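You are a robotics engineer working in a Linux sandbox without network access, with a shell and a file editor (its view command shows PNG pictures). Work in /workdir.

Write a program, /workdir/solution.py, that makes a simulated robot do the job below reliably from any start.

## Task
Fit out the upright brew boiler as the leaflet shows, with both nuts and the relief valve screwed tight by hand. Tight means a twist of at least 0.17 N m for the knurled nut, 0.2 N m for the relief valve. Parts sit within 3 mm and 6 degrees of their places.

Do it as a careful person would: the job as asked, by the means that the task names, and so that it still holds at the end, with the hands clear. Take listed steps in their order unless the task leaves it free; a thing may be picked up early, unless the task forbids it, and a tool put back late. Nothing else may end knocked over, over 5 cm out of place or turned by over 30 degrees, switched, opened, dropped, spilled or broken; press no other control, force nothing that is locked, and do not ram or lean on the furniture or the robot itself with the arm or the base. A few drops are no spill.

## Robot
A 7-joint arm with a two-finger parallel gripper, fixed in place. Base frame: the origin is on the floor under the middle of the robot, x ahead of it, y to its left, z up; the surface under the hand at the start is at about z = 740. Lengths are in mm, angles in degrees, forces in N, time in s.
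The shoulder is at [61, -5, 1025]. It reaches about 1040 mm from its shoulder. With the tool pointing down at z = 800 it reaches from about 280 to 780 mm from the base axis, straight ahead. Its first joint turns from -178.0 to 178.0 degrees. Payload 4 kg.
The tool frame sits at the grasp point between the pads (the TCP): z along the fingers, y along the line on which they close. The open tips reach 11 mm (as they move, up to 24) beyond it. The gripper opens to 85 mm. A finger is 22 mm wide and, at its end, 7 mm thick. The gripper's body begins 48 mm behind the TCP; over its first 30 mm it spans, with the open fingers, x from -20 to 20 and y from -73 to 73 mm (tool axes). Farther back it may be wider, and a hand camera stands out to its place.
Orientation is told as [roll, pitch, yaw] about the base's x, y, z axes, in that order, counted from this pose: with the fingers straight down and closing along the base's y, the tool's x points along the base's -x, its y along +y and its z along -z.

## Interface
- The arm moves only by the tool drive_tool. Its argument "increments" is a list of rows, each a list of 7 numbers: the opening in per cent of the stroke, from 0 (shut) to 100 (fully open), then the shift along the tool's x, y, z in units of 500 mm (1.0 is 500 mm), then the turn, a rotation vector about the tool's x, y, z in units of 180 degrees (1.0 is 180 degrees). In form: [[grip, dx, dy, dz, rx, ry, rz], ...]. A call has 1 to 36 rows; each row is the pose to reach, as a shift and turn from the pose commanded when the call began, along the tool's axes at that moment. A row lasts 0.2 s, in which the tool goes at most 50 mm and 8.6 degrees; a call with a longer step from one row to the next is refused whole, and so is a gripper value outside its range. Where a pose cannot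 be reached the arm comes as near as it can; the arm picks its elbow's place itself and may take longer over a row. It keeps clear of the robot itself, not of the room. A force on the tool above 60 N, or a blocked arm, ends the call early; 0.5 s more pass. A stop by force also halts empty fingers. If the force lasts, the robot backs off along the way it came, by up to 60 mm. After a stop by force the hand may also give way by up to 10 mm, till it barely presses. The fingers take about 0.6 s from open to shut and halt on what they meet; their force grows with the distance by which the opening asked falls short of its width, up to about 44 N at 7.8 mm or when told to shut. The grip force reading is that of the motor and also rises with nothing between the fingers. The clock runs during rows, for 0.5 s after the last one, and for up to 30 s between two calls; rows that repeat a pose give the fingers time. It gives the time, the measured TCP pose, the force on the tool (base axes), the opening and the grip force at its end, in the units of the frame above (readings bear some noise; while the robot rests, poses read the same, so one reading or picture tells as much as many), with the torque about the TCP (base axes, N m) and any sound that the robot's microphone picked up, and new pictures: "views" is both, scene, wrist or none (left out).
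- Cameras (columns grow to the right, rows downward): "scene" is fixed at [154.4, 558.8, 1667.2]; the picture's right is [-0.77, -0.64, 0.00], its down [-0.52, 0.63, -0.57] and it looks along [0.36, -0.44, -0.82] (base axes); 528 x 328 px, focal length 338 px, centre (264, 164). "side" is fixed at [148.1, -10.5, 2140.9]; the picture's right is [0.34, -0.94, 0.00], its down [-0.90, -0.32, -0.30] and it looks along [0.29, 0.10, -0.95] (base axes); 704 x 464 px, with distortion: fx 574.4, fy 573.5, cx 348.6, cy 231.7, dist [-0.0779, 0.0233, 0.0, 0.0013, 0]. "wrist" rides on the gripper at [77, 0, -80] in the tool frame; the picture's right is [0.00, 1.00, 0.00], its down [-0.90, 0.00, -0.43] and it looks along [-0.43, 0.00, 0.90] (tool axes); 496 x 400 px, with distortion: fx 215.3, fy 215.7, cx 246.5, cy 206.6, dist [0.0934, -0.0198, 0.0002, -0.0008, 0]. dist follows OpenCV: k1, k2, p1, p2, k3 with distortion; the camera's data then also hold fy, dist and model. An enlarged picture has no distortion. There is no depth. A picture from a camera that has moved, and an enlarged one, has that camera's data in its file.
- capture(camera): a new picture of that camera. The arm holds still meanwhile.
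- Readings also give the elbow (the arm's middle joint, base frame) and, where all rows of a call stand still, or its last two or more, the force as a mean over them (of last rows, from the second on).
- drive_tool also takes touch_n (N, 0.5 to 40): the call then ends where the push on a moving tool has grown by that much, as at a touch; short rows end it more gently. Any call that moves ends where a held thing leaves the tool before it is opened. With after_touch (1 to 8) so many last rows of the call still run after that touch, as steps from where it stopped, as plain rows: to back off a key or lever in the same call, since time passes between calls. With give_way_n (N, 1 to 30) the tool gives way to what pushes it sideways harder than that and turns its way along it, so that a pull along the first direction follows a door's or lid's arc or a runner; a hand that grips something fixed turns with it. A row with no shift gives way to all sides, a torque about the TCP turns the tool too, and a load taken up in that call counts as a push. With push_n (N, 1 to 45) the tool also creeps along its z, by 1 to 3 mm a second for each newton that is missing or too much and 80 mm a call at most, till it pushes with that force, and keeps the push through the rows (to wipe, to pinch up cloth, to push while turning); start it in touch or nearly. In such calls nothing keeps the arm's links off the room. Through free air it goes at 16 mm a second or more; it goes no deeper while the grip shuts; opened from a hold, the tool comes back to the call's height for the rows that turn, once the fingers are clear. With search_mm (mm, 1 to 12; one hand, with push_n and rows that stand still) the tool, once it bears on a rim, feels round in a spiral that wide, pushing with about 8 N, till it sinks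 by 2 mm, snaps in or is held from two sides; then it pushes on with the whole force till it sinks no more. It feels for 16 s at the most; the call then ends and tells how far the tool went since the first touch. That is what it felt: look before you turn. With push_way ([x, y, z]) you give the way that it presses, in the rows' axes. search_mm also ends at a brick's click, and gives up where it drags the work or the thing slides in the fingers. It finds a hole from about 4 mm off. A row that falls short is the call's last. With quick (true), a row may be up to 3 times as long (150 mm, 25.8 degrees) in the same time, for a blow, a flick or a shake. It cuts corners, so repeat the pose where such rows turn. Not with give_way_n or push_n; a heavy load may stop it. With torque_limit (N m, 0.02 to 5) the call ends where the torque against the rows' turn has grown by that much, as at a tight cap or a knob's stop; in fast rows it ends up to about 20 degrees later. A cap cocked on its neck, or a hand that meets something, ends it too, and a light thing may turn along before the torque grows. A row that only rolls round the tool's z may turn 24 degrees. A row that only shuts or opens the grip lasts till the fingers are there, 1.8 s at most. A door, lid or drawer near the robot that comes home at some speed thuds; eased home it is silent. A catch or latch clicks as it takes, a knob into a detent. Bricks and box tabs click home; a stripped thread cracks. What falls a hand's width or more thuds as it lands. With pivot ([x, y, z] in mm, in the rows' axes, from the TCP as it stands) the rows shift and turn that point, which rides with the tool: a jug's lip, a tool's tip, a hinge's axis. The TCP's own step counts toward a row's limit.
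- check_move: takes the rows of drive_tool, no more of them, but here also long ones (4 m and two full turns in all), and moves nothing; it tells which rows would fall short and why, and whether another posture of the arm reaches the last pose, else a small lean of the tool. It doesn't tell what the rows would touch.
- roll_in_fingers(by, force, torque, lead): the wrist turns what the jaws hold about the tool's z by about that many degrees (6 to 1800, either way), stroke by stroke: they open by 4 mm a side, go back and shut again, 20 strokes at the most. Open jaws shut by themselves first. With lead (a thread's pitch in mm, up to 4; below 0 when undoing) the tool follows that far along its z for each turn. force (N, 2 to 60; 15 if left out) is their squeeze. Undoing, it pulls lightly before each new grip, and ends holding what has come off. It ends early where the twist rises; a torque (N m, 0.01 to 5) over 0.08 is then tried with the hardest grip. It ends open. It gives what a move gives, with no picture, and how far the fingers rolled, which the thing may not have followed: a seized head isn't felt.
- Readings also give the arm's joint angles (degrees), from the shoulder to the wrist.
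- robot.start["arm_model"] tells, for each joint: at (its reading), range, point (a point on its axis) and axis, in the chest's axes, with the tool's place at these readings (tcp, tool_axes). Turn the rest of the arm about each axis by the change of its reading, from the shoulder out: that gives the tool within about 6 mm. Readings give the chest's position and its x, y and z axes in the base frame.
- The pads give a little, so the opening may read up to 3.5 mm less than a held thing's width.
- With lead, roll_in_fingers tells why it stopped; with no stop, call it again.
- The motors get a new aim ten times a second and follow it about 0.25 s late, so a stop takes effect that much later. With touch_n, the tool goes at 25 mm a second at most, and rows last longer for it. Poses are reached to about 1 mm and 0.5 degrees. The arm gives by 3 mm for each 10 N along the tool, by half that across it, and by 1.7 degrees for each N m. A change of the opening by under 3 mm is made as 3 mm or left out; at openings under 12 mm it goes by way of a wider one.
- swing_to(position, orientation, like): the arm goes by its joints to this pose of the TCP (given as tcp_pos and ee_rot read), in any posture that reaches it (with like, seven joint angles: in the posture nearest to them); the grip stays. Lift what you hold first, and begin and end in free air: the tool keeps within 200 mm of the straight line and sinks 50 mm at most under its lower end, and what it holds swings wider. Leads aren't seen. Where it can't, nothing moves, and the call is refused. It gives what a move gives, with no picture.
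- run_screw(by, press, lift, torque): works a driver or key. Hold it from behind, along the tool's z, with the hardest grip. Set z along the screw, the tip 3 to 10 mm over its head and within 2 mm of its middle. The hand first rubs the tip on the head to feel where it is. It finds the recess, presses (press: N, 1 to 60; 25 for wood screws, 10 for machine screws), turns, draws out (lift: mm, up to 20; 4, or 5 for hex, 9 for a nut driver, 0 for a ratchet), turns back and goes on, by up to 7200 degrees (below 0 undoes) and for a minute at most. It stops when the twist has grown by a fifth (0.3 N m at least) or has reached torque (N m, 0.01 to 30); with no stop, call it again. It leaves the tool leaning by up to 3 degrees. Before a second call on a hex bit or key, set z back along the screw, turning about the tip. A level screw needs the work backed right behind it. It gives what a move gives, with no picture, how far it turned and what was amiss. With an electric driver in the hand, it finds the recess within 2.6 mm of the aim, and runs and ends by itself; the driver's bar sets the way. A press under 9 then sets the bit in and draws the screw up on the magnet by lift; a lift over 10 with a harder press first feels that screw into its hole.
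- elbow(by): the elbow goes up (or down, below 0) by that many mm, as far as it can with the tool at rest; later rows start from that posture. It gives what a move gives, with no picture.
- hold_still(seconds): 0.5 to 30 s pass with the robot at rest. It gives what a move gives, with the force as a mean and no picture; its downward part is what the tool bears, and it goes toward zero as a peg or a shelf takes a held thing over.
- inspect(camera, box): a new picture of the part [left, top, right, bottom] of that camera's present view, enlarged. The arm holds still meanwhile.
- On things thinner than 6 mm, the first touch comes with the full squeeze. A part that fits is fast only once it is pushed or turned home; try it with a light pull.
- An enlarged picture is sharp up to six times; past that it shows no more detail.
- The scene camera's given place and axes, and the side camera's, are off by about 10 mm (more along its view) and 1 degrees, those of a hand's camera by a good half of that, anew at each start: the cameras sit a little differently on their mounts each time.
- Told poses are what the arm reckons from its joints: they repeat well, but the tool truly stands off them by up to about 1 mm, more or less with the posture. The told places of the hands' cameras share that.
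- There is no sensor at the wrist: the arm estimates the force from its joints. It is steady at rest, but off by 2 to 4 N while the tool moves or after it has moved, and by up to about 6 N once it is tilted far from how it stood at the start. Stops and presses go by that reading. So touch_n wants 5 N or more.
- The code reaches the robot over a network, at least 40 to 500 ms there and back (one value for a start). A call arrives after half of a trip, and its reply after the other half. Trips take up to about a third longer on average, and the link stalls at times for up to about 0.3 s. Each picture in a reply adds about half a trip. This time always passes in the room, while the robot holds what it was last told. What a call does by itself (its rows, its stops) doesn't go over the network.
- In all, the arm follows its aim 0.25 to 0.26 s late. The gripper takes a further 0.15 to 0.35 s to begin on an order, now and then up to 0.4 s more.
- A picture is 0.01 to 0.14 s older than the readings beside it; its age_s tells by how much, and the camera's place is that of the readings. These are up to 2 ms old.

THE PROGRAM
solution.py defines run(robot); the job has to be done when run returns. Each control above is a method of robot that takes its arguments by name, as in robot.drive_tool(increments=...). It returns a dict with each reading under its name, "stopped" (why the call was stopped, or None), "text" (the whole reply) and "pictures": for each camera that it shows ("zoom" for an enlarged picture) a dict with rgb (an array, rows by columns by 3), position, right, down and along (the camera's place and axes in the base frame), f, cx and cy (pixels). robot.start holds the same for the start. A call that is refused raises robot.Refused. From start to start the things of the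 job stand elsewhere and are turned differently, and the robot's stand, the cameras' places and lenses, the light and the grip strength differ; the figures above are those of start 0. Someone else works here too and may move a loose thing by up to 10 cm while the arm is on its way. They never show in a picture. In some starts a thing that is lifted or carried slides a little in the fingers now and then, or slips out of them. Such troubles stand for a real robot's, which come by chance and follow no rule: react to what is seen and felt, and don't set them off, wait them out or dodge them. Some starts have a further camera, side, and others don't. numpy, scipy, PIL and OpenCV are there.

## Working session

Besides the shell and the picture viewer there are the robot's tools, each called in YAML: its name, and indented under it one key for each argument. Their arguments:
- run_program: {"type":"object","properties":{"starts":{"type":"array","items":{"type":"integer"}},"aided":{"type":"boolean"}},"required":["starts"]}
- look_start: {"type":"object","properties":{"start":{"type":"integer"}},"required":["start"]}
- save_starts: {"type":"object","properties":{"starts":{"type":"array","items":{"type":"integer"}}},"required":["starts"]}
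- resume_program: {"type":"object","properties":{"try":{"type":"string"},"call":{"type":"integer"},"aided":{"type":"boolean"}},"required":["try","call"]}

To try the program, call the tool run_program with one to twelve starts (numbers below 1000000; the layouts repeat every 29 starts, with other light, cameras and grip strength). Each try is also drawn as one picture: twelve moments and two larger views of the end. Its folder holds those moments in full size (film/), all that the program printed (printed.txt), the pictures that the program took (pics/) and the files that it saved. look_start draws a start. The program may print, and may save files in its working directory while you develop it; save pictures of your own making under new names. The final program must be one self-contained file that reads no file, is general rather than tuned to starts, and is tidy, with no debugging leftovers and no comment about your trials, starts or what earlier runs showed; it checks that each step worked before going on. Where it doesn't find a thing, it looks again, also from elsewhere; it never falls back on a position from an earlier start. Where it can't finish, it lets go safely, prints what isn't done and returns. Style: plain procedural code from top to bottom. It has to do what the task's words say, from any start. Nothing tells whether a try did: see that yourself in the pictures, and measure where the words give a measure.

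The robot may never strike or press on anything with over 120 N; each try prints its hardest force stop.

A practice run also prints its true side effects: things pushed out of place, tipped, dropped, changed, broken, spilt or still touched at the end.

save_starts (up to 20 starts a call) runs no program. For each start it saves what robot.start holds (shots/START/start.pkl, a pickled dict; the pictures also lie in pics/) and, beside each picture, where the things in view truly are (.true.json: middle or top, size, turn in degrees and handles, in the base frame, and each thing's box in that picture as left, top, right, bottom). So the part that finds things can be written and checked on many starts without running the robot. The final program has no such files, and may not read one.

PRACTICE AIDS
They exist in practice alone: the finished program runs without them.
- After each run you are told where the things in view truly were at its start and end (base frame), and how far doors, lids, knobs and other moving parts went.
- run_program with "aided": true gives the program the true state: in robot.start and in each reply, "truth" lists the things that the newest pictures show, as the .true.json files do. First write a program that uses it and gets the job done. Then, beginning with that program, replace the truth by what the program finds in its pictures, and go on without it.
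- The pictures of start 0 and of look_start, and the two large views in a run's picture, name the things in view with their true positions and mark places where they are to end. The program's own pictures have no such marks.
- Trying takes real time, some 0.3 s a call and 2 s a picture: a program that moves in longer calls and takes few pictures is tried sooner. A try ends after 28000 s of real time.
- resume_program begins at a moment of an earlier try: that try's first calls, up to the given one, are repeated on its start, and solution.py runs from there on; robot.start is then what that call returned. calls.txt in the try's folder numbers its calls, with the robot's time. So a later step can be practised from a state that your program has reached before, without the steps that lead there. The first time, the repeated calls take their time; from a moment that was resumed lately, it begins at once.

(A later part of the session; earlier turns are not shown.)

```bash
cd /workdir && cat src/4_survey.py
```

```text
# ---------------------------------------------------------------- finding things

CELL = 4.0
GROUND = np.stack(np.meshgrid(np.arange(200, 1100, CELL), np.arange(-640, 760, CELL), [TABLE + 4]), -1)[:, :, 0]
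ON_BENCH = (10, 10, 0.3, 0.1, 0.1, 10)
SLIDING = np.array([6, 6, 0, 0, 0, 8])
LOOSE = (3, 3, 3, 10, 10, 10)
MOUNT_ERROR = (6, 6, 6, 0.6, 0.6, 0.6)
MOUNT_KNOWN = (0.001,) * 6
SUPPORTS = np.array([0, 8, 16, 120])
SWEEPS = ((490, 600, 0), (640, 430, 70), (400, 680, -60))


def ground_map(pictures, colour):
    """For each cell of the bench, the share of pictures that show a colour there; and how many show it at all."""
    looks = [look_up(picture, picture.masks[colour], GROUND) for picture in pictures]
    count = np.sum([shown for _, shown in looks], axis=0)
    return np.sum([values & shown for values, shown in looks], axis=0) / np.maximum(count, 1), count


def map_bench(pictures):
    """Note where the bench's top lies bare, and how far it goes."""
    share, count = ground_map(pictures, "bench")
    state.bare = cv2.morphologyEx((share > 0.1).astype(np.uint8), cv2.MORPH_OPEN, np.ones((4, 4), np.uint8)) > 0
    state.covered = (count > 0) & ~state.bare
    if not state.bare.any():
        raise Trouble("the bench is not in view")
    state.bench = cv2.convexHull(GROUND[state.bare][:, :2].astype(np.float32))


def best_footprint(inside, size, yaws):
    """Where a rectangle best lies on a map, with bare bench around it: its pose and score."""
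    offsets = np.arange(-60, 61) * CELL
    cells, best = np.stack(np.meshgrid(offsets, offsets, [0]), -1)[:, :, 0], (None, -1)
    for yaw in yaws:
        outside = (abs(place(spin(-yaw), cells)[..., :2]) - np.array(size) / 2).max(-1)
        inner, outer = (outside < 0) & (outside > -24), (outside > 0) & (outside < 16)
        scores = (cv2.filter2D(inside.astype(np.float32), -1, inner / inner.sum(), borderType=cv2.BORDER_CONSTANT)
                  + cv2.filter2D(state.bare.astype(np.float32), -1, outer / outer.sum() / 2 - inner / inner.sum(),
                                 borderType=cv2.BORDER_CONSTANT))
        if scores.max() > best[1]:
            best = frame((*GROUND.reshape(-1, 3)[scores.argmax(), :2], TABLE), (0, 0, yaw)), scores.max()
    return best


def within(pose, size):
    """The cells of the bench in a rectangle."""
    return (abs(place(inv(pose), GROUND)[..., :2]) < np.array(size) / 2).all(-1)


def fitted_on(pose):
    """The fitted parts, with the boiler at a pose."""
    return {name: (PARTS[name], pose @ where) for name, where in state.fitted.items()}


def note_boiler(pose):
    state.things.update(fitted_on(pose), boiler=(BOILER, pose))


def track_boiler(pictures, reach):
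    """Bring the boiler's pose up to date if it stands about where it did."""
    spread = (3, 3, 0.001, 0.001, 0.001, 3)
    pose, support = fit(BOILER, state.things["boiler"][1], pictures, spread, reach, surroundings("boiler"))
    if support > 0.55:
        note_boiler(pose)
    return support > 0.55


def find_boiler(pictures):
    """Note the boiler's pose, found by its brass nipple, its outline and its edges.

    As long as the camera's place on the hand is uncertain, several places are tried.
    """
    rough, trials, found, told = [], [], [], state.camera
    for spot in [spot for spot in colour_spots("brass", pictures) if spot[2] > TABLE + 100][:14]:
        under = frame((*spot[:2], TABLE))
        poses = np.array([under @ spin(yaw) @ frame((-NIPPLE_X, 0, 0)) for yaw in range(0, 360, 10)])
        views = views_of(BOILER, spot, pictures)
        rough.append((*best_cover(BOILER, poses, views, SLIDING), views))
    shifts, mount = ((0,), MOUNT_KNOWN) if state.calibrated else ((-12, -6, 0, 6, 12), MOUNT_ERROR)
    for (pose, _, views), x, y in product(sorted(rough, key=lambda entry: -entry[1])[:3], shifts, shifts):
        state.camera = told @ frame((x, y, 0))
        trials.append((*best_cover(BOILER, pose[None], views, SLIDING), state.camera))
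    for (pose, _, camera), turn in product(sorted(trials, key=lambda entry: -entry[1])[:4], (0, -12, 12)):
        state.camera, pose = camera, pose @ spin(turn)
        for reach in (16, 8):
            pose, support = fit(BOILER, pose, pictures, ON_BENCH, reach, fitted_on(pose).values(), mount)
        found.append((support, pose, state.camera))
    support, pose, camera = max(found, key=lambda entry: entry[0], default=(0, None, None))
    state.camera = camera if support > 0.55 else told
    if support <= 0.55:
        raise Trouble("the boiler was not found")
    note_boiler(pose)


def find_fixtures(pictures):
    """Note the two kitting boards, the leaflet and the parts bin, as far as they are in view."""
    pale = (ground_map(pictures, "pale")[0] > 0.3) & ~state.bare & ~within(state.things["boiler"][1], (190, 160))
    for name in ("board 1", "board 2"):
        rough, score = best_footprint(pale, (170, 190), range(0, 180, 4))
        if score > 0.95:
            flat, _ = fit(BOARD, rough, pictures, ON_BENCH, 10, surroundings())
            trials = [(fit(extras, flat @ spin(turn), pictures, (0.01,) * 6, 2, surroundings())[1], model, turn)
                      for model, extras in BOARD_KINDS for turn in (0, 180)]
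            _, model, turn = max(trials, key=lambda trial: trial[0])
            state.things[name] = model, flat @ spin(turn)
            pale &= ~within(flat, (200, 220))
    beyond = GROUND[..., 0] > state.things["boiler"][1][0, 3] + 100
    rough, score = best_footprint(pale & beyond, (420, 193), range(-110, -69, 2))
    if score > 0.15:
        state.things["leaflet"] = LEAFLET, rough @ frame((0, -96, 0)) @ LEAFLET_SLOPE
    blue = (ground_map(pictures, "blue")[0] > 0.1) & ~state.bare
    count, labels = cv2.connectedComponents(blue.astype(np.uint8))
    for label in range(1, count):
        cells = GROUND[labels == label][:, :2].astype(np.float32)
        if len(cells) > 90 and on_bench(np.percentile(cells, 50, axis=0), 40):
            outline = cv2.boxPoints(cv2.minAreaRect(cells)).astype(float)
            state.things[f"bin {label}"] = shape([prism(outline, 0, 65)], 50), up(TABLE)


def resting_poses(model, spot, tilt):
    """The ways in which a part may rest at a tilt with its telling colour at a spot."""
    poses = []
    for yaw, roll in product(range(0, 360, 15 if tilt else 360), range(0, model.period or 1, 20 if tilt else 10)):
        pose = spin(yaw) @ lean(tilt) @ spin(roll)
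        anchor, lowest = place(pose, model.anchor), place(pose, model.corners)[:, 2].min()
        levels = [TABLE + support - lowest for support in SUPPORTS if abs(TABLE + support - lowest + anchor[2] - spot[2]) < 20]
        poses += [frame((*(spot - anchor)[:2], z)) @ pose for z in levels + [max(spot[2] - anchor[2], TABLE - lowest)]]
    return np.array(poses)


def footing(model, pose, things):
    """1 for a part that rests on something; less if it would float or be sunk in the bench."""
    points = place(pose, model.corners)
    lowest = points[:, 2].min() - TABLE
    return np.exp(-(max(distance(things, points, 0, lowest) - 3, -lowest - 3, 0) / 6) ** 2)


def raised_out(model, pose, things):
    """A resting part's pose, raised by the little that it seems sunk into the bench or a board."""
    points = place(pose, model.corners)
    slabs = [(BOARD, where) for other, where in things if any(other is kind for kind, _ in BOARD_KINDS)]
    return up(np.clip(-distance(slabs, points, 0, points[:, 2].min() - TABLE), 0, 3)) @ pose


def refine(model, poses, views, things, spread):
    """A part's pose by its colours and then its edges, and how sure that is (0 to 1)."""
    rough, _ = best_cover(model, poses, views, np.array(spread) / (1, 1, 1, 3, 3, 2))
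    reach = round(2 + 2 * max(zoom_at(view, rough[:3, 3]) for view in views))
    pose, support = max((fit(model, rough @ spin(turn), views, spread, reach, things)
                         for turn in ((0, 20, -20) if model.period == 60 else (0,))), key=lambda entry: entry[1])
    return pose, cover(model, pose[None], views, True)[0] * (0.3 + 0.7 * support)


def locate(model, spots, pictures, things, guess=None):
    """The likeliest pose of a part at one of the spots, or near a guess, and how sure it is."""
    trials, found = [], []
    for spot in spots:
        views = views_of(model, spot, pictures, things)
        groups = [resting_poses(model, spot, tilt) for tilt in model.tilts] + ([] if guess is None else [guess[None]])
        trials += [(cover(model, poses, views, False).max(), poses, views) for poses in groups if len(views) > 1]
    for _, poses, views in sorted(trials, key=lambda trial: -trial[0])[:7]:
        pose, sure = refine(model, poses, views, things, LOOSE)
        if model.reversible and tilt_of(pose) > 90:
            pose = flipped(model, pose)
        found.append((pose, sure * footing(model, pose, things) * (1 if tilt_of(pose) < 8 else 0.92)))
    if not found:
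        return None, 0
    pose, sure = max(found, key=lambda entry: entry[1])
    if tilt_of(pose) < model.level:
        pose = frame(place(pose, model.anchor), (0, 0, yaw_of(pose))) @ frame(-np.array(model.anchor))
        drop = min(pose[2, 3] - TABLE - SUPPORTS, key=abs)
        if model.reversible and abs(drop) < 3:
            return up(-drop) @ pose, sure
    elif model is PROBE and abs(tilt_of(pose) - model.tilts[2]) < model.level:
        pose = nudge(pose, np.r_[0, 0, 0, np.cross((0, 0, model.tilts[2] - tilt_of(pose)), pose[:3, 2])], model.anchor)
    return raised_out(model, pose, things), sure


def find_part(model, pictures, least):
    """The likeliest pose of a part among what the known things leave unexplained, if it is sure enough."""
    others = [thing for name, thing in state.things.items() if name.startswith(("leaflet", "bin"))]
    spots = [spot for spot in colour_spots(model.colour, pictures, surroundings())
             if distance(others, np.linspace((*spot[:2], TABLE), (*spot[:2], TABLE + 270), 28)) > 12]
    pose, sure = locate(model, spots[:12], pictures, surroundings())
    return pose if sure > least else None


def explain(pictures, things, sought=()):
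    """Strike the known things' colours from the pictures, so that a sought thing is not mixed up with them."""
    for picture in pictures:
        spared = outline_mask(picture, sought)
        for model, pose in things:
            coloured = SimpleNamespace(bodies=[solid for solid in model.bodies if solid.colour])
            mask, colours = outline_mask(picture, [(coloured, pose)], 5) & ~spared, set(model.palette) - set(BACKDROP)
            for colour in colours | METALS if colours & METALS else colours:
                picture.masks[colour] = picture.masks[colour] & ~mask


def find_parts(pictures, names, least=0.3):
    """Note where the named parts are; the large ones first, since the small ones have their colours."""
    explain(pictures, surroundings())
    for name in sorted(names, key=lambda name: -PARTS[name].radius):
        pose = find_part(PARTS[name], pictures, least)
        if pose is not None:
            state.things[name] = PARTS[name], pose
            explain(pictures, [state.things[name]])


def sweep(near, far, shift):
    """Pictures of the whole bench from two rows of places, so that each spot shows from several sides."""
    stops = [(near, y + shift, -75) for y in range(-220, 461, 170)]
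    stops += [(far, y - shift, -255) for y in range(400, -281, -170)]
    pictures = []
    for x, y, yaw in stops:
        travel(within_reach(frame((x, y, 1070), (0, 0, yaw + heading((x, y)) / 3)) @ DOWN))
        pictures.append(snap((68, 2, 428, 292)))
    if state.cast is None:
        balance_colours(pictures)
    return [sort_colours(picture) for picture in pictures]


def calibrate(pictures):
    """Find how the camera sits on the hand, from the boiler seen all round and from the pads."""
    pose = state.things["boiler"][1]
    top, close = place(pose, (0, 0, FLANGE_TOP)), []
    for yaw, slant in ((90, 0), (155, 22), (220, 0), (290, 22)):
        turned = spin(heading(top)) @ lean(-slant) @ spin(yaw) @ DOWN
        travel(within_reach(frame(top - place(turned @ state.camera, (0, 0, 230))) @ turned))
        close.append(snap_at(top, 80))
    grip(55)
    own = snap_at(place(tool(), (11, 0, 0)), 45)
    own.hand = []
    pose, _ = fit(BOILER, pose, pictures + close, ON_BENCH, 12, mount=MOUNT_ERROR)
    seen, _ = max((fit(pads(own.gap), own.tool @ up(z), [own], (3, 3, 3, 0.01, 0.01, 0.01)) for z in (0, -3, 3, -6, 6)),
                  key=lambda entry: entry[1])
    state.camera = inv(seen) @ eye_of(own)
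    pose, support = fit(BOILER, pose, pictures + close, ON_BENCH, 12, mount=MOUNT_ERROR, pad_pictures=[own])
    if support < 0.6:
        raise Trouble("the boiler was not seen clearly")
    state.calibrated = True
    note_boiler(pose)


def survey(wanted, first=0):
    """Look over the bench until the wanted part is found: if need be from other places, and for fainter signs."""
    for k, least in enumerate((0.3, 0.25, 0.16), first):
        if not state.held:
            grip(STROKE)
        pictures = sweep(*SWEEPS[k % len(SWEEPS)])
        try:
            map_bench(pictures)
            if not state.calibrated:
                find_boiler(pictures)
                calibrate(pictures)
                map_bench([sort_colours(picture) for picture in pictures])
            elif not track_boiler(pictures, 5):
                find_boiler(pictures)
        except Trouble as trouble:
            print(f"Looking again: {trouble}.")
            continue
        state.things = {name: state.things[name] for name in ("boiler", *state.fitted)}
        find_fixtures(pictures)
        loose = [name for name in PARTS if name not in state.fitted and not (state.held and name == wanted)]
        find_parts(pictures, loose, least)
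        if state.held or wanted in state.things:
            return
    raise Trouble(f"the {wanted} was not found")


def two_pictures(point, radius, turned):
    """Close pictures of a point from two places, with the hand turned like the given pose if it can be."""
    things, goals = surroundings(), []
    outward = spin(heading(point)) @ lean(-18) @ spin(-heading(point))
    stances = [turned, outward @ turned] + [outward @ spin(heading(point) + yaw) @ DOWN for yaw in (120, 240)]
    for stance, back, (x, y) in product(stances, (85, 130), ((0, 0), (90, 0), (20, 100), (20, -100), (-80, 0))):
        goal = stance.copy()
        goal[:3, 3] = point - stance[:3, :3] @ (x, y, back + radius)
        goal = within_reach(goal)
        eye = place(goal, state.camera[:3, 3])
        sight, (ahead, aside, away) = (eye - point) / norm(eye - point), place(inv(goal), point)
        if (len(goals) < 2 and ahead > -100 and abs(aside) < 130 and away > 60 and np.isfinite(strain(goal))
                and all(sight @ other < 0.95 for _, other in goals)
                and min(clearance(goal, state.opening, things), load_clearance(goal, things)) > 20
                and not hidden(things, point[None] + sight * radius, eye)[0]):
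            goals.append((goal, sight))
    if len(goals) < 2:
        raise Trouble("there is no clear view")
    pictures = []
    for goal, _ in goals[::-1]:
        travel(goal)
        pictures.append(sort_colours(snap_at(point, radius + 20)))
    return pictures
```

```bash
cd /workdir && sed -n 1,290p src/5_handling.py
```

```text
# ---------------------------------------------------------------- the job, part by part

def hold(height, width, depths, leans, turns=None, squeeze=STROKE, corner=0):
    """Where the pads take a part: how high, across what width, how far the tips pass, at what leans and turns.

    Tips that do not pass it pinch a flat part off what it lies on; "corner" shifts it to their lower corner.
    """
    return SimpleNamespace(height=height, width=width, depths=depths, leans=leans, turns=turns or ALL_ROUND,
                           squeeze=squeeze, corner=corner)


def step(holds, seat, heights, turning=(), parent="boiler", thread=None):
    """How a part goes in.

    Its seat is given in its parent's frame. Of the three heights over that seat, it is lowered from the first,
    it is safely on or in below the second, and the fingers need room down to the third.
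    "holds" put it in, those under "turning" only stand it up. A screwed part has a "thread".
    """
    entry, caught, slack = heights
    return SimpleNamespace(holds=holds, seat=seat, entry=entry, caught=caught, slack=slack, turning=turning,
                           parent=parent, thread=thread)


ATTEMPTS = 8
WEAK_GRIP = 30
SMALL_LEANS = (0, 6, -6, 12, -12, 18, -18)
ACROSS = {90: 0, 270: 0, 70: 0.8, 110: 0.8, 250: 0.8, 290: 0.8}
ALL_ROUND = dict.fromkeys(range(0, 360, 15), 0)
PINCH_LEANS = (20, -20, 15, -15)
GASKET_HOLDS = [hold(1.4, 54, (3.4, 2), SMALL_LEANS, ACROSS, 3), hold(1.4, 54, (0,), (0,), ACROSS, 3),
                hold(1.4, 54, (0,), PINCH_LEANS, ACROSS, 3, corner=10)]
WASHER_HOLDS = [hold(1.1, 24, (3.1, 2), SMALL_LEANS, squeeze=3), hold(1.1, 24, (0,), PINCH_LEANS, squeeze=3, corner=10)]
NUT_HOLDS = [hold(6, 24, (4, 2), SMALL_LEANS + (28, -28))]
NUT_TURNING = [hold(6, 24, (4, 8), (45, -45)), hold(6, 24, (2,), (135, -135, 125, -125), corner=6),
               hold(6, 24, (3,), (65, -65, 90, -90, 115, -115, 155, -155, 180))]
ELEMENT_TURNING = [hold(height, 32.5, (11, 7), (-50, -62, -75, -90, -105, 75, 90, 105)) for height in (52, 40)]
PROBE_HOLDS = [hold(60, 13.8, (8, 4), SMALL_LEANS + (-45,)), hold(60, 13.8, (3.5,), (35, 45, 55, -55), corner=7),
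               hold(62, 13.8, (4, 2), (-68, -76, -90))]
PROBE_TURNING = [hold(60, 13.8, (4, 2), (75, 90, 105, -105))]
VALVE_TURNING = [hold(35, 23, (8, 5, 3.5), (-45, -60, -75, -90, -105, 60, 75, 90, 105))]

# Where a screwed part is turned: the height of the tips over its seat and its width, on its round and its hexagon.
NUT_THREAD = SimpleNamespace(torque=0.17, round=(5, 24), hexagon=None)
VALVE_THREAD = SimpleNamespace(torque=0.2, round=(36, 23), hexagon=(12, 29))

STEPS = {
    "gasket": step(GASKET_HOLDS, (PORT_X, 0, FLANGE_TOP), (33, 16, 4.5)),
    "heating element": step([hold(90.5, 54, (7, 4, 1), SMALL_LEANS, ACROSS)], (PORT_X, 0, 43.2), (92, 7, 5),
                            ELEMENT_TURNING),
    "first nut": step(NUT_HOLDS, (PORT_X, STUD_Y, 138), (20, 10, 9), NUT_TURNING, thread=NUT_THREAD),
    "second nut": step(NUT_HOLDS, (PORT_X, -STUD_Y, 138), (20, 10, 9), NUT_TURNING, thread=NUT_THREAD),
    "thermostat probe": step(PROBE_HOLDS, (0, 0, 50.5), (50, 6, 3), PROBE_TURNING, "heating element"),
    "copper washer": step(WASHER_HOLDS, (NIPPLE_X, 0, 127.7), (20, 10, 4.5)),
    "relief valve": step([hold(35, 23, (10, 7), SMALL_LEANS)], (NIPPLE_X, 0, 129), (18, 9.5, 9), VALVE_TURNING,
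                         thread=VALVE_THREAD)}


def seats(name):
    """The poses in which a part is fitted."""
    seat = state.things[STEPS[name].parent][1] @ frame(STEPS[name].seat)
    return [seat @ spin(turn) for turn in range(0, 360, 180 if PARTS[name].period == 180 else 15)]


def at_seat(name, pose, seat):
    """Whether a part at a pose sits within the leaflet's measures of a seat."""
    anchor, change = PARTS[name].anchor, inv(seat) @ pose
    return (norm(place(change, anchor) - anchor) < 2.5 and tilt_of(change) < 5
            and (PARTS[name].period != 180 or abs(wrap(yaw_of(change), 180)) < 5))


def note_fitted(name, seat):
    state.fitted[name] = inv(state.things["boiler"][1]) @ seat
    state.things[name] = PARTS[name], seat


# ---------------------------------------------------------------- choosing a grasp

def cheapest(options, extra):
    """Of (cost, option) pairs, the option that costs least with its extra cost, and that sum."""
    best, least = None, np.inf
    for cost, option in sorted(options, key=lambda entry: entry[0]):
        if cost >= least:
            break
        total = cost + extra(option)
        if total < least:
            best, least = option, total
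    return best, least


def crowding(goal, gaps, things):
    """What it costs to bring the hand to a pose along its fingers: 0 with room to spare, infinite without any."""
    tips = min(clearance(goal, gap, things, 2) for gap in gaps)
    if tips < 0.2:
        return np.inf
    sides = min(clearance(goal @ up(-back), max(gaps), things, 7) for back in (6, 20, 45))
    return np.inf if sides < 1.5 else 3 * max(0, 1.4 - tips) + 0.4 * (7 - sides)


def best_target(name, grasp, width, targets, entry, slack):
    """Which of the targets suits a part in a given grasp best (its index), and at what cost."""
    options = []
    for k, target in enumerate(targets):
        goal = up(slack) @ target @ inv(grasp)
        cost = strain(goal)
        if np.isfinite(cost):
            hover = up(entry - slack) @ goal
            cost += strain(leaned_to_reach(hover, goal[:3, 3], 6) if entry > 40 else hover)
            options.append((cost + norm(goal[:3, 3] - state.reading["tcp_pos"]) / 1000, k))
    return cheapest(options, lambda k: crowding(up(slack) @ targets[k] @ inv(grasp), (width + 7,), surroundings(name)))


def parking_spots(name):
    """Bare spots of the bench that are easy to reach and have room for a part."""
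    room = cv2.distanceTransform(np.pad(state.bare, 1).astype(np.uint8), cv2.DIST_L2, 3)[1:-1, 1:-1] * CELL
    for other, where in surroundings(name):
        if other.radius < 80:
            room = np.minimum(room, norm(GROUND - place(where, other.middle), axis=-1) - other.radius)
    merit = (np.minimum(room, 100) - 0.1 * abs(norm(GROUND[..., :2] - SHOULDER[:2], axis=-1) - 480)
             - 1000 * (room < PARTS[name].radius + 12))
    spots = []
    while len(spots) < 7 and merit.max() > -500:
        spots.append(GROUND.reshape(-1, 3)[merit.argmax()])
        merit = merit - 1000 * (norm(GROUND - spots[-1], axis=-1) < 90)
    return spots


def parking_slack(name):
    """From how high a part may be let down onto the bench: a flat one cannot fall over."""
    return 7 if PARTS[name].reversible else 1


def parked(model, spots, before=np.eye(4), after=np.eye(4)):
    """Poses of a part on spots of the bench, with a free turn about z between two fixed ones."""
    targets = []
    for spot, turn in product(spots, range(0, 360, 30)):
        turned = spin(heading(spot)) @ before @ spin(turn) @ frame(turn=turn_of(after))
        middle, lowest = place(turned, model.middle), place(turned, model.corners)[:, 2].min()
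        targets.append(frame((*(spot - middle)[:2], TABLE - lowest)) @ turned)
    return targets


def best_grasp(name, pose, things, parking=None):
    """The best way to take a part from among the things, to fit it or else to park it in one of some poses.

    A kind of grasp that has been used on the part before costs more, so that a new attempt tries another.
    """
    job, options = STEPS[name], []
    if parking is None:
        holds, aim = job.holds, (seats(name), job.entry, job.slack)
    else:
        holds, aim = [*job.holds, *job.turning], (parking, 25, parking_slack(name))
    for where in holds:
        for turn, tilt, depth in product(where.turns, where.leans, where.depths):
            goal = pose @ up(where.height) @ spin(turn) @ DOWN @ lean(tilt)
            goal = goal @ frame((np.sign(goal[2, 0]) * where.corner, 0, depth - tip_reach(where.width)))
            slant, kind = tilt_of(goal @ DOWN), (name, where.height, tilt)
            if slant < 60:
                cost = (strain(goal) + strain(within_reach(up(35) @ goal)) + abs(tilt) / 25 + slant / 60
                        + (where.depths.index(depth) / 2 if depth else 4) + where.turns[turn]
                        + norm(turn_of(inv(tool()) @ goal)) / 300 + 0.6 * state.grasps.count(kind))
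                for spare in (12, 7) if depth else (7,):
                    plan = SimpleNamespace(goal=goal, hold=where, spare=spare, flat=not depth, kind=kind, parking=parking)
                    options.append((cost + (spare < 12), plan))

    def extra(plan):
        width = plan.hold.width
        if clearance(plan.goal, width + 2, [(PARTS[name], pose)], 1) < 0.1:
            return np.inf
        cost = crowding(plan.goal, (width, width + plan.spare), things)
        if np.isinf(cost):
            return cost
        return cost + best_target(name, inv(plan.goal) @ pose, width, *aim)[1]

    return cheapest(options, extra)[0]


def plan_grasp(name):
    """A grasp in which a part can be fitted, else stood up, else laid down better, else taken into the open.

    The probe cannot stand. Where there is no room otherwise, the fingers may brush other loose parts aside.
    """
    (model, pose), spots = state.things[name], parking_spots(name)
    upright = None if model is PROBE else parked(model, spots)
    for brushed in ([name], set(PARTS) - set(state.fitted)):
        things = surroundings(*brushed)
        plan = best_grasp(name, pose, things) or (upright and best_grasp(name, pose, things, upright))
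        if not plan and STEPS[name].turning:
            beds = [parked(model, [spot], spin(way) @ lean(model.tilts[2])) for spot in spots[:4] for way in (0, 90, 270)]
            plan = best_grasp(name, pose, things, sum((bed for bed in beds if best_grasp(name, bed[0], things, upright)), []))
        plan = plan or best_grasp(name, pose, things, parked(model, spots, after=pose))
        if plan:
            return plan
    return None


def plan_shove(name):
    """Where the closed fingers start, and how they go, to push a part toward open ground without a fall."""
    (model, pose), things, options = state.things[name], surroundings(*set(PARTS) - set(state.fitted)), []
    points = place(pose, np.r_[model.corners, model.skin])
    foot = np.r_[place(pose, model.anchor)[:2], points[:, 2].min()]
    heights = [height for height in (0.5, 5, 9.5) if height < max(np.ptp(points[:, 2]) - 2, 1)]
    slants = [(0, 0), *product((20, 40), range(0, 360, 45))]
    for way in range(0, 360, 20):
        shift = place(spin(way), (50, 0, 0))
        swept = np.concatenate([points + share * shift + (0, 0, 1) for share in (0.3, 0.6, 1)])
        if distance(things, swept) > -1 and on_bench(foot + shift, -30):
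            fall = distance(things, [foot + shift], 0, foot[2] - TABLE)
            room = distance(things, [foot + shift + (0, 0, 6)], 0, 100)
            for yaw, (slant, side), height in product((0, 90, 180, 270), slants, heights):
                hand = spin(side) @ lean(slant) @ spin(way + yaw - side) @ DOWN
                tips = place(hand, pad_points(0))
                over = frame(foot + (0, 0, height) - tips[tips[:, 2] < tips[:, 2].min() + 0.1].mean(0)) @ hand
                cost = fall / 5 - room / 20 + slant / 20 + abs(height - 5) / 10 + strain(over)
                options.append((cost, SimpleNamespace(goal=over, shift=shift, flat=height < 1)))

    def extra(plan):
        while distance([(model, pose)], place(plan.goal, pad_points(0))) < 3:
            plan.goal = frame(-plan.shift / 20) @ plan.goal
        way = [frame(share * plan.shift) @ plan.goal for share in np.linspace(0, 1, 8)]
        if min(clearance(pose, 0, things, 1) for pose in way) < 0.2:
            return np.inf
        return crowding(plan.goal, (0,), [*things, (model, pose)]) + strain(way[0]) + strain(way[-1])

    return cheapest(options, extra)[0]


# ---------------------------------------------------------------- taking a part

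def look_at_part(name):
    """Measure a part's pose from close by, with the hand turned as it is likely to take it.

    A part that looks the same on both sides keeps the side up that it is known to have.
    """
    (model, pose), plan = state.things[name], plan_grasp(name)
    middle = place(pose, model.middle)
    pictures = two_pictures(middle, model.radius, plan.goal if plan else spin(heading(middle) + 180) @ DOWN)
    explain(pictures, surroundings(name), [(model, pose)])
    seen, sure = locate(model, [place(pose, model.anchor)], pictures, surroundings(name), pose)
    if sure < 0.3:
        raise Trouble(f"the {name} is no longer where it was")
    state.things[name] = model, flipped(model, seen) if model.reversible and seen[:3, 2] @ pose[:3, 2] < 0 else seen


def reach_for(name, plan):
    """Bring the fingers down beside a part. For one that lies flat, the tips feel for what it lies on."""
    travel(within_reach(plan.goal @ up(-PARTS[name].radius / 2 - 20)))
    settle(plan.goal @ up(-18))
    for _ in range(2):
        if not glide(plan.goal @ up(7 * plan.flat), 2 if plan.flat else 4, touch_n=8):
            return
        if norm((tool() - plan.goal)[:3, 3]) < 3.5:
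            glide(up(-1 if plan.flat else 0.5) @ tool())
            return
    raise Trouble(f"the fingers met something on the way to the {name}")


def shove(name):
    """Push a part out of a corner in which it cannot be grasped. It has to be found anew after that."""
    plan = plan_shove(name)
    if plan is None:
        raise Trouble(f"the {name} cannot be got at")
    grip(0)
    reach_for(name, plan)
    start = up(max(0, (plan.goal - tool())[2, 3] - 1.5)) @ tool()
    drive([start] * 2 + between(start, frame(plan.shift) @ start, 4), touch_n=12)
    del state.things[name]
    draw_back(40 + PARTS[name].radius)


def pick(name, plan):
    """Close the fingers on a part and lift it clear."""
    model, pose = state.things[name]
    width = plan.hold.width
    state.grasps.append(plan.kind)
    grip(width + plan.spare)
    reach_for(name, plan)
    grasp = inv(tool()) @ pose
    grip(width - plan.hold.squeeze)
    if abs(state.reading["finger_gap"] - width + 0.2) > 2:
        raise Trouble(f"the fingers did not close on the {name}")
    state.held, state.width, state.parking = (model, grasp), state.reading["finger_gap"], plan.parking
    del state.things[name]
    rise(55 if model is PROBE else 35)


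def look_at_held():
    """Measure how the held part sits in the fingers, where it may have slid or turned. False if it is not seen."""
    model, grasp = state.held
    anchor = place(tool() @ grasp, model.anchor)
    picture = snap_at(anchor, min(model.radius, 50) + 14)
```

```bash
cd /workdir && sed -n 290,560p src/5_handling.py
```

```text
    picture = snap_at(anchor, min(model.radius, 50) + 14)
    picture.hand, hand, trials = picture.hand[:1], picture.tool, []
    views, between_pads = views_of(model, anchor, [sort_colours(picture)]), (0, 0, tip_reach(state.width) - 6)
    changes = [*product((0, 3, 5, 7, 10), (0, 9, -9, 20, -20), [0]), *product((0, 3, 6), [0], (5, -5, 10, -10))]
    for slide, swing, twist in changes:
        step = np.r_[0, 0, -slide, swing * hand[:3, 1]]
        guess = nudge(hand @ grasp, step, place(inv(grasp), between_pads)) @ spin(twist)
        pose, support = fit(model, guess, views, (1, 1, 0.7, 0.3, 0.3, 1), round(2 + 1.2 * zoom_at(picture, anchor)))
        trials.append((pose, 0.3 + 0.7 * support, 0.08 * (slide != 0) + 0.08 * (swing != 0) + 0.04 * (twist != 0)))
    poses, edges, doubts = map(np.array, zip(*trials))
    for strict in (1, 0.4):
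        scores = cover(model, poses, views, True, strict) * edges - doubts
        if scores.max() > 0.2:
            state.held = model, inv(hand) @ poses[scores.argmax()]
            return True
    return False


def let_go(name, spare):
    """Open the fingers, and draw them back from the part."""
    (model, grasp), state.held = state.held, None
    state.things[name] = model, tool() @ grasp
    grip(state.width + 8)
    if spare > 8:
        grip(state.width + spare)
    draw_back(22 + spare)


def park(name, poses=None):
    """Set the held part down on the bench: in one of some poses (or upright) if that can be done, else anyhow."""
    look_at_held()
    model, spots = PARTS[name], parking_spots(name)
    for targets, slack in ((poses or parked(model, spots), parking_slack(name)),
                           (parked(model, spots, after=tool() @ state.held[1]), 4),
                           (parked(model, spots, after=DOWN @ state.held[1]), 7)):
        k, _ = best_target(name, state.held[1], state.width, targets, 25, slack)
        if k is not None:
            break
    else:
        raise Trouble(f"there is no place to set the {name} down")
    travel(up(20) @ targets[k] @ inv(state.held[1]))
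    look_at_held()
    goal = targets[k] @ inv(state.held[1])
    settle(up(8) @ goal)
    if not glide(up(-12) @ goal, 2, touch_n=6) or tool()[2, 3] > goal[2, 3] + slack + 4:
        raise Trouble(f"the {name} did not come to stand")
    let_go(name, 24)


def take(name):
    """Get a part into the fingers in a way in which it can be fitted, unless it sits in its place already."""
    for _ in range(6):
        if state.held and state.parking is None:
            return
        if state.held:
            park(name, state.parking)
        if name not in state.things:
            survey(name)
        look_at_part(name)
        for seat in seats(name):
            if at_seat(name, state.things[name][1], seat):
                note_fitted(name, seat)
                return
        plan = plan_grasp(name)
        if plan:
            pick(name, plan)
        else:
            shove(name)
    raise Trouble(f"the {name} could not be taken the right way")


# ---------------------------------------------------------------- fitting a part

def look_at_boiler(name, turned):
    """Measure the boiler, and the part that the named one goes into, from straight above.

    The hand is turned as it will be at the seat, unless the camera would then look past the boiler.
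    """
    top = place(state.things["boiler"][1], (0, 0, FLANGE_TOP))
    goal = turned.copy() if (turned @ state.camera)[2, 2] < -0.71 else pointing_down(turned, top)
    goal[:3, 3] = top + (0, 0, 215) - goal[:3, :3] @ state.camera[:3, 3]
    while min(clearance(goal, state.opening, surroundings()), load_clearance(goal, surroundings())) < 24:
        goal = up(10) @ goal
    travel(within_reach(goal))
    pictures = [snap_at(top, 78)]
    if not track_boiler(pictures, 10):
        raise Trouble("the boiler is no longer where it was")
    parent = STEPS[name].parent
    if parent != "boiler":
        pose, _ = fit(*state.things[parent], pictures, (2, 2, 0.01, 0.01, 0.01, 2), 5, surroundings(parent, "boiler"))
        state.things[parent] = PARTS[parent], pose


def put_in(name):
    """Lower the held part until it bears on its seat, and let it go there. If it catches, look and try again.

    A nut bears on the start of its thread. If it slides past that, it is upside down and has to be turned over.
    """
    job = STEPS[name]
    for aside in ((0, 0), (0, 0), (1.3, 0), (-1.3, 0), (0, 1.3), (0, -1.3), (3, 0), (-3, 0), (4.7, 0), (-4.7, 0)):
        k, _ = best_target(name, state.held[1], state.width, seats(name), job.entry, job.slack)
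        if k is None:
            break
        look_at_boiler(name, seats(name)[k] @ inv(state.held[1]))
        if not look_at_held():
            break
        seated = seats(name)[k] @ inv(state.held[1])
        seated = frame(place(spin(yaw_of(seated @ DOWN)), (*aside, 0))) @ seated
        heights = np.linspace(job.entry, -7, min(37, round(job.entry / 2.4) + 4))
        way = [leaned_to_reach(up(height) @ seated, seated[:3, 3], 6) for height in heights]
        travel(way[0])
        settle(way[0])
        height = (tool() - seated)[2, 3] if drive(way[1:], touch_n=6) else np.inf
        upside_down = PARTS[name] is NUT and height < 2.5
        if height < job.caught and not upside_down:
            let_go(name, 8)
            note_fitted(name, seats(name)[k])
            return
        drive([pose for pose in way[::-3] if pose[2, 3] > tool()[2, 3]] + [way[0]])
        if upside_down:
            state.held, state.parking = (NUT, flipped(NUT, state.held[1])), []
            raise Trouble(f"the {name} is upside down")
    state.parking = []
    raise Trouble(f"the {name} would not go in")


def screw(torque):
    """Roll what is between the fingers clockwise, for a minute or up to a torque, and turn the open hand back.

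    Return how far the fingers rolled, and whether the torque was reached.
    """
    start, joint = tool(), state.reading["joint angles"][6]
    try:
        reply = state.reading = state.robot.roll_in_fingers(by=1080, force=15, torque=torque, lead=1)
    except state.robot.Refused as refusal:
        raise Trouble(f"the turn was refused: {refusal}") from None
    wound = joint - reply["joint angles"][6]
    wound += wrap(yaw_of(inv(start) @ tool()) - wound)
    drive([tool() @ spin(-angle) for angle in np.linspace(0, wound, 2 + int(abs(wound) / 20))[1:]], reply["finger_gap"])
    if reply["stopped"] and "asked" not in reply["stopped"]:
        raise Trouble(reply["stopped"])
    return reply["fingers rolled"], bool(reply["stopped"])


def turning_pose(name, height, width):
    """The tool's pose for turning a screwed part, with the tips at a height over its seat."""
    tips = seats(name)[0][:3, 3] + (0, 0, height)
    pose = frame(tips, (0, 0, heading(tips) + 270)) @ DOWN @ up(-tip_reach(width))
    return leaned_to_reach(pose, tips + (0, 0, 4), 10)


def nip(name, height, width):
    """Give a tight part a last turn with the hardest grip, in which the fingers slip. Return that grip's force."""
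    grip(width + 9)
    settle(turning_pose(name, height, width))
    grip(0)
    force = state.reading["gripper_force"]
    drive([tool() @ spin(angle) for angle in range(8, 65, 8)])
    grip(width + 9)
    return force


def tighten(name):
    """Screw a part down until, taken afresh, it stands more than the torque that it needs and hardly turns.

    The margin over that torque shrinks from one go to the next, for the fingers may slip before it.
    The hand eases off at such a stop, so nips follow: on a hexagon too, if there is one and the grip is weak.
    """
    thread = STEPS[name].thread
    start, width = turning_pose(name, *thread.round), thread.round[1]
    grip(width + 9)
    travel(within_reach(start @ up(-25)))
    for margin in (0.06, 0.06, 0.06, 0.035, 0.035, 0.02, 0.01):
        settle(start)
        grip(width - 3)
        if abs(state.reading["finger_gap"] - width) > 2:
            del state.fitted[name]
            raise Trouble(f"the {name} is not on its thread")
        rolled, tight = screw(thread.torque + margin)
        if tight and rolled < 90:
            break
    else:
        raise Trouble(f"the {name} does not get tight")
    weak = nip(name, *thread.round) < WEAK_GRIP
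    nip(name, *(thread.hexagon if weak and thread.hexagon else thread.round))
    settle(start)
    draw_back(30)


def check(name):
    """See that a part sits in its place, by its edges and its colours."""
    model, seat = state.things[name]
    pictures = two_pictures(place(seat, model.anchor), min(model.radius, 50), pointing_down(tool(), seat[:3, 3]))
    pose, support = fit(model, seat, pictures, (3, 3, 3, 3, 3, 6), 12, surroundings(name))
    looks = [look_up(picture, np.any([picture.masks[colour] for colour in model.palette], axis=0),
                     place(pose, model.skin)) for picture in pictures]
    coloured = np.concatenate([values[shown] for values, shown in looks] + [[0]]).mean()
    if support < 0.48 or coloured < 0.5 or not at_seat(name, pose, seat):
        if not STEPS[name].thread:
            del state.fitted[name]
        raise Trouble(f"the {name} is not seen in its place")


# ---------------------------------------------------------------- the whole job

def recover():
    """Get the hand clear after a mishap, and the arm back into its usual posture."""
    with suppress(Trouble):
        if not state.held:
            grip(state.reading["finger_gap"] + 10)
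        rise(100 if state.held else 60)
    joints = state.reading["joint angles"]
    if abs(joints[2]) > 90 or joints[5] < 0 or abs(joints[6] - np.clip(posture(tool()).roll, -120, 120)) > 50:
        with suppress(Trouble):
            rise(max(0, 1000 - tool()[2, 3]))
        unwind()


def install(name):
    """Do one step of the leaflet, looking at everything anew after each mishap. True if it is seen to be done."""
    for attempt in range(ATTEMPTS):
        try:
            if attempt:
                recover()
                survey(name, attempt // 3)
            if name not in state.fitted:
                take(name)
            if state.held:
                put_in(name)
            if STEPS[name].thread:
                tighten(name)
            check(name)
            return True
        except Trouble as trouble:
            print(f"Trouble with the {name}: {trouble}.")
    return False


def leave(name):
    """Set down what the hand still holds, and get it clear of everything."""
    for _ in range(3):
        try:
            recover()
            if state.held:
                park(name)
            return
        except Trouble as trouble:
            print(f"Trouble in clearing the hand: {trouble}.")
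    if state.held:
        glide(up(TABLE - tool()[2, 3]) @ tool(), 4, touch_n=8)
        let_go(name, 24)


def run(robot):
    vars(state).update(robot=robot, reading=robot.start, calibrated=False, cast=None, opening=STROKE, held=None,
                       width=0, parking=None, things={}, fitted={}, grasps=[])
    unwind()
    note_camera()
    undone = list(STEPS)
    for name in STEPS:
        if install(name):
            undone.remove(name)
        elif name not in state.fitted:
            break
    leave(name)
    print(f"Not done: {', '.join(undone)}." if undone else "The boiler is fitted out.")
```

```bash
cd /workdir; cat dev/e5.py; cat dev/sl.sh; cat dev/v6.py; cat dev/build.sh; cat dev/hook_log.py
```

```text
GUARD = 2000; ATTEMPTS = 4
def drop(name, h, tilt=0, push=False, u=0.5):
    try:
        take(name); here = tool()[:3, 3]; b = state.things['boiler'][1][:3, 3]
        way = here - b; way[2] = 0; where = b + way / norm(way) * (95 + u * 60); where[2] = TABLE
        g = frame(where + (0, 0, h), (0, 0, heading(where) + 270)) @ DOWN @ lean(tilt)
        while min(clearance(g, 40, surroundings()), load_clearance(g, surroundings())) < 8: g = up(10) @ g
        travel(within_reach(g)); state.held = None; grip(state.width + 25); log('DROPPED', name, g[:3, 3])
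        state.robot.hold_still(seconds=1); recover()
        if push:
            survey(name); look_at_part(name); log('SHOVE', _sh(state.things[name][1], PARTS[name])); shove(name)
    except Trouble as e: print('setup trouble', name, e)
def do(name):
    ok = install(name); print(name, ok)
    if not ok: leave(name)
def _run(robot):
    vars(state).update(robot=robot, reading=robot.start, calibrated=False, cast=None, opening=STROKE, held=None, width=0, things={}, fitted={}, grasps=[], parking=None)
    unwind(); note_camera(); survey('gasket')
    drop('gasket', 110, 10); do('gasket')
    do('heating element')
    drop('thermostat probe', 130, 12); do('thermostat probe')
    drop('copper washer', 110, 10); do('copper washer')
    globals().update(tighten=lambda n: None, check=lambda n: None)
    drop('first nut', 110, 25); do('first nut')
    drop('relief valve', 110, 10); do('relief valve')
#!/bin/bash
# sl.sh run from to part-word
sed -n "/$2/,/$3/p" runs/$1/log.txt | grep -E "PRINT|DROPPED|SHOVE|plan_grasp|held moved|locate.*$4|fit.*$4|touch_n|> p(ick|ark)|> check|n=1 g=${5:-0.0}" | sed -E 's/ cpu.*//; s/\. drive //; s/stopped in //; s/the force on the tool changed.*/TOUCH/; s/the held thing left.*/LEFT/; s/ T \[[^]]*\]//; s/ q \[[^]]*\]//; s/ +/ /g; s/\{.touch_n.: ([0-9]+)\}/t\1/; s/\.0([],])/\1/g; s/Trouble with the //; s/^ ?[0-9.]+ //' | cut -c1-170
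exec(open('/workdir/dev/h.py').read())
D=run_data(sys.argv[1]); ims=[]
for i in eval(sys.argv[2]):
    p=pic(D,i); m=list(state.things.values())+p.hand[1:]
    ims.append(overlay(p,m,2)); ims.append(overlay(p,[],2))
save(ims,cols=int(sys.argv[3]) if len(sys.argv)>3 else 4,h=400)
#!/bin/bash
# build.sh [out] [hook]
cd /workdir; out=${1:-solution.py}; cat src/*.py $2 > $out


# ======== dev hook
import pickle, traceback, time as _time
np.set_printoptions(precision=1, suppress=True, linewidth=200)
CAMERA = frame((77, 0, -80)) @ lean(-25.46) @ spin(90)
GUARD = 1700; LOG = open('log.txt', 'w'); PICS = []; EVENTS = []; DEPTH = [0]; TRUTH = {}; CALLS = [0]
def log(*a):
    LOG.write('%6.1f #%d ' % (state.reading['t'] if hasattr(state, 'reading') else 0, CALLS[0]) + '  ' * DEPTH[0] + ' '.join(str(x) for x in a) + '\n'); LOG.flush()
def _sh(pose, model=None):
    if pose is None: return 'None'
    return '%s yaw %.1f tilt %.1f' % (place(pose, model.middle if model else (0, 0, 0)), yaw_of(pose), tilt_of(pose))
def _nm(model):
    return next((n for n, m in [*PARTS.items(), ('boiler', BOILER)] if m is model), '?')
def _truth(name):
    return [(t['centre'], t.get('yaw'), t.get('tilt')) for t in TRUTH.get('last', []) if name.split()[-1] in t['name']]
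class _Robot:
    def __init__(s, r): s.r = r; s.start = r.start; s.Refused = r.Refused
    def __getattr__(s, k):
        f = getattr(s.r, k)
        def call(**kw):
            r = f(**kw); CALLS[0] += 1
            if r.get('t', 0) > GUARD or CALLS[0] > 2000: raise KeyboardInterrupt('time guard')
            if r.get('truth'): TRUTH['last'] = r['truth']
            if k == 'drive_tool':
                lim = {a: b for a, b in kw.items() if a != 'increments'}
                log('. drive n=%d g=%.1f' % (len(kw['increments']), kw['increments'][-1][0] * .85), lim or '', '->', r['tcp_pos'], r['ee_rot'], 'gap', r['finger_gap'], 'F', r['force'], 'T', r['wrist_torque'], 'q', np.round(r['joint angles']).astype(int), r['stopped'] or '', [l for l in r['text'].split('\n') if 'ound' in l or 'reach' in l] or '')
            elif k != 'inspect': log('. ' + k, kw, r.get('tcp_pos'), r.get('ee_rot'), r.get('joint angles'), 'F', r.get('force'), r.get('stopped'), r.get('fingers rolled', ''), r.get('strokes', ''), [l for l in r['text'].split('\n') if 'ound' in l] or '')
            if k == 'roll_in_fingers':
                t = s.r.capture(camera='wrist').get('truth') or []
                log('  grip', r.get('gripper_force'), 'truth', [(x['name'][-6:], x['centre'], x['yaw']) for x in t if 'nut' in x['name'] or 'valve' in x['name'] or 'boiler' in x['name']])
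            elif k == 'inspect' and not PICS: log('inspect keys', list(r))
            return r
        return call
def _wrap(fname, before=None, after=None):
    f = globals()[fname]
    def g(*a, **k):
        if before is not None: log('>', fname, before(*a, **k))
        DEPTH[0] += 1; t0 = _time.process_time()
        try: r = f(*a, **k)
        finally: DEPTH[0] -= 1
        if after: log('<', fname, after(r, *a, **k), 'cpu %.1f' % (_time.process_time() - t0))
        return r
    globals()[fname] = g
_snap = snap
def snap(box):
    p = _snap(box)
    p.id = len(PICS)
    PICS.append(dict(jpg=cv2.imencode('.jpg', p.rgb.astype(np.uint8), [1, 97])[1], f=p.f, centre=p.centre, size=p.size, tool=p.tool.copy(), gap=p.gap, id=p.id,
                     held=state.held and (_nm(state.held[0]), state.held[1]), truth=TRUTH.get('last'), camera=state.camera, cast=state.cast,
                     things={n: (next((i for i, k in enumerate(BOARD_KINDS) if k[0] is m), None) if n.startswith('board') else m.bodies[0].outline if n.startswith('bin') else None, w) for n, (m, w) in state.things.items()}))
    log('snap', p.id)
    return p
_first = lambda *a, **k: a[0] if a and isinstance(a[0], str) else ''
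for _n in 'install take put_in tighten check recover park pick'.split():
    if _n in globals(): _wrap(_n, _first)
_wrap('survey', _first, lambda r, *a: '\n' + ''.join('        %s %s\n' % (n, _sh(w, m)) for n, (m, w) in state.things.items()) + ' cam %s %s' % ((inv(CAMERA) @ state.camera)[:3, 3], turn_of(inv(CAMERA) @ state.camera).round(2).tolist()))
_wrap('locate', None, lambda r, m, *a: '%s %s sure %.2f truth %s' % (_nm(m), _sh(r[0], m), r[1], _truth(_nm(m))))
_wrap('track_boiler', None, lambda r, *a: '%s %s truth %s' % (r, _sh(state.things['boiler'][1]), _truth('boiler')))
_wrap('plan_grasp', None, lambda r, n: '%s parking %s slant %.0f goal %s spare %d flat %d' % (n, r.parking and 'tilt %.0f' % tilt_of(r.parking[0]), tilt_of(r.goal @ DOWN), r.goal[:3, 3], r.spare, r.flat) if r else 'NONE')
_fit = fit
def fit(model, pose, pictures, spread, *a, **k):
    r = _fit(model, pose, pictures, spread, *a, **k)
    if len(pictures) <= 2 and traceback.extract_stack()[-2].name not in ('<genexpr>', 'refine', 'look_at_held'):
        d = inv(pose) @ r[0]; log('fit', _nm(model), _sh(r[0], model), 'moved', d[:3, 3], turn_of(d), 'support %.2f' % r[1])
    return r
_wrap('refine', None, None)
_lah = look_at_held
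def look_at_held(*a):
    g = state.held[1]; ok = _lah(*a); d = state.held[1] @ inv(g); m = state.held[0]
    log('held moved', ok, place(state.held[1], m.anchor) - place(g, m.anchor), turn_of(d), 'world', _sh(tool() @ state.held[1], m), 'truth', _truth(_nm(m)))
    return ok
_print = print
def print(*a):
    log('PRINT', *a); _print('%.0f' % state.reading['t'], *a)
_run = run
def run(robot):
    try: _run(_Robot(robot))
    except BaseException: log(traceback.format_exc()); _print(traceback.format_exc()[-900:])
    finally:
        log('END cpu %.0f' % _time.process_time())
        pickle.dump(dict(pics=PICS, bare=getattr(state, 'bare', None), bench=getattr(state, 'bench', None)), open('data.pkl', 'wb'))
```

```bash
cd /workdir && ls runs | tail -30; ls runs/030_start3 runs/030_start3/film; head -c 5000 runs/030_start3/printed.txt
```

```text
027_start29
027_start30
027_start31
027_start32
027_start33
027_start34
027_start35
027_start36
027_start37
027_start38
027_start39
027_start40
028_start10
028_start11
028_start12
028_start13
028_start14
028_start16
028_start17
028_start8
029_start0
029_start12
029_start3
029_start6
030_start0
030_start11
030_start12
030_start14
030_start3
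030_start6
runs/030_start3:
calls.txt
data.pkl
film
film.png
log.txt
pics
printed.txt
solution.py

runs/030_start3/film:
00_0s.png
01_29s.png
02_76s.png
03_99s.png
04_127s.png
05_168s.png
06_235s.png
07_293s.png
08_368s.png
09_458s.png
10_549s.png
11_664s.png
159 Trouble with the gasket: the fingers met something on the way to the gasket.
225 Trouble with the gasket: the fingers met something on the way to the gasket.
293 Trouble with the gasket: the fingers met something on the way to the gasket.
360 Trouble with the gasket: the fingers met something on the way to the gasket.
360 gasket False
402 Trouble with the heating element: the heating element is not seen in its place.
496 Trouble with the heating element: the heating element is not seen in its place.
590 Trouble with the heating element: the heating element is not seen in its place.
661 Trouble with the heating element: the part left the fingers.
661 heating element False

             ~^^^^^^^^^
  File "solution.py", line 1478, in take
    look_at_part(name)
    ~~~~~~~~~~~~^^^^^^
  File "solution.py", line 1364, in look_at_part
    (model, pose), plan = state.things[name], plan_grasp(name)
                                              ~~~~~~~~~~^^^^^^
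  File "solution.py", line 1725, in g
    try: r = f(*a, **k)
             ~^^^^^^^^^
  File "solution.py", line 1316, in plan_grasp
    plan = best_grasp(name, pose, things) or (upright and best_grasp(name, pose, things, upright))
           ~~~~~~~~~~^^^^^^^^^^^^^^^^^^^^
  File "solution.py", line 1279, in best_grasp
    holds, aim = job.holds, (seats(name), job.entry, job.slack)
                             ~~~~~^^^^^^
  File "solution.py", line 1190, in seats
    seat = state.things[STEPS[name].parent][1] @ frame(STEPS[name].seat)
           ~~~~~~~~~~~~^^^^^^^^^^^^^^^^^^^^
KeyError: 'heating element'
```

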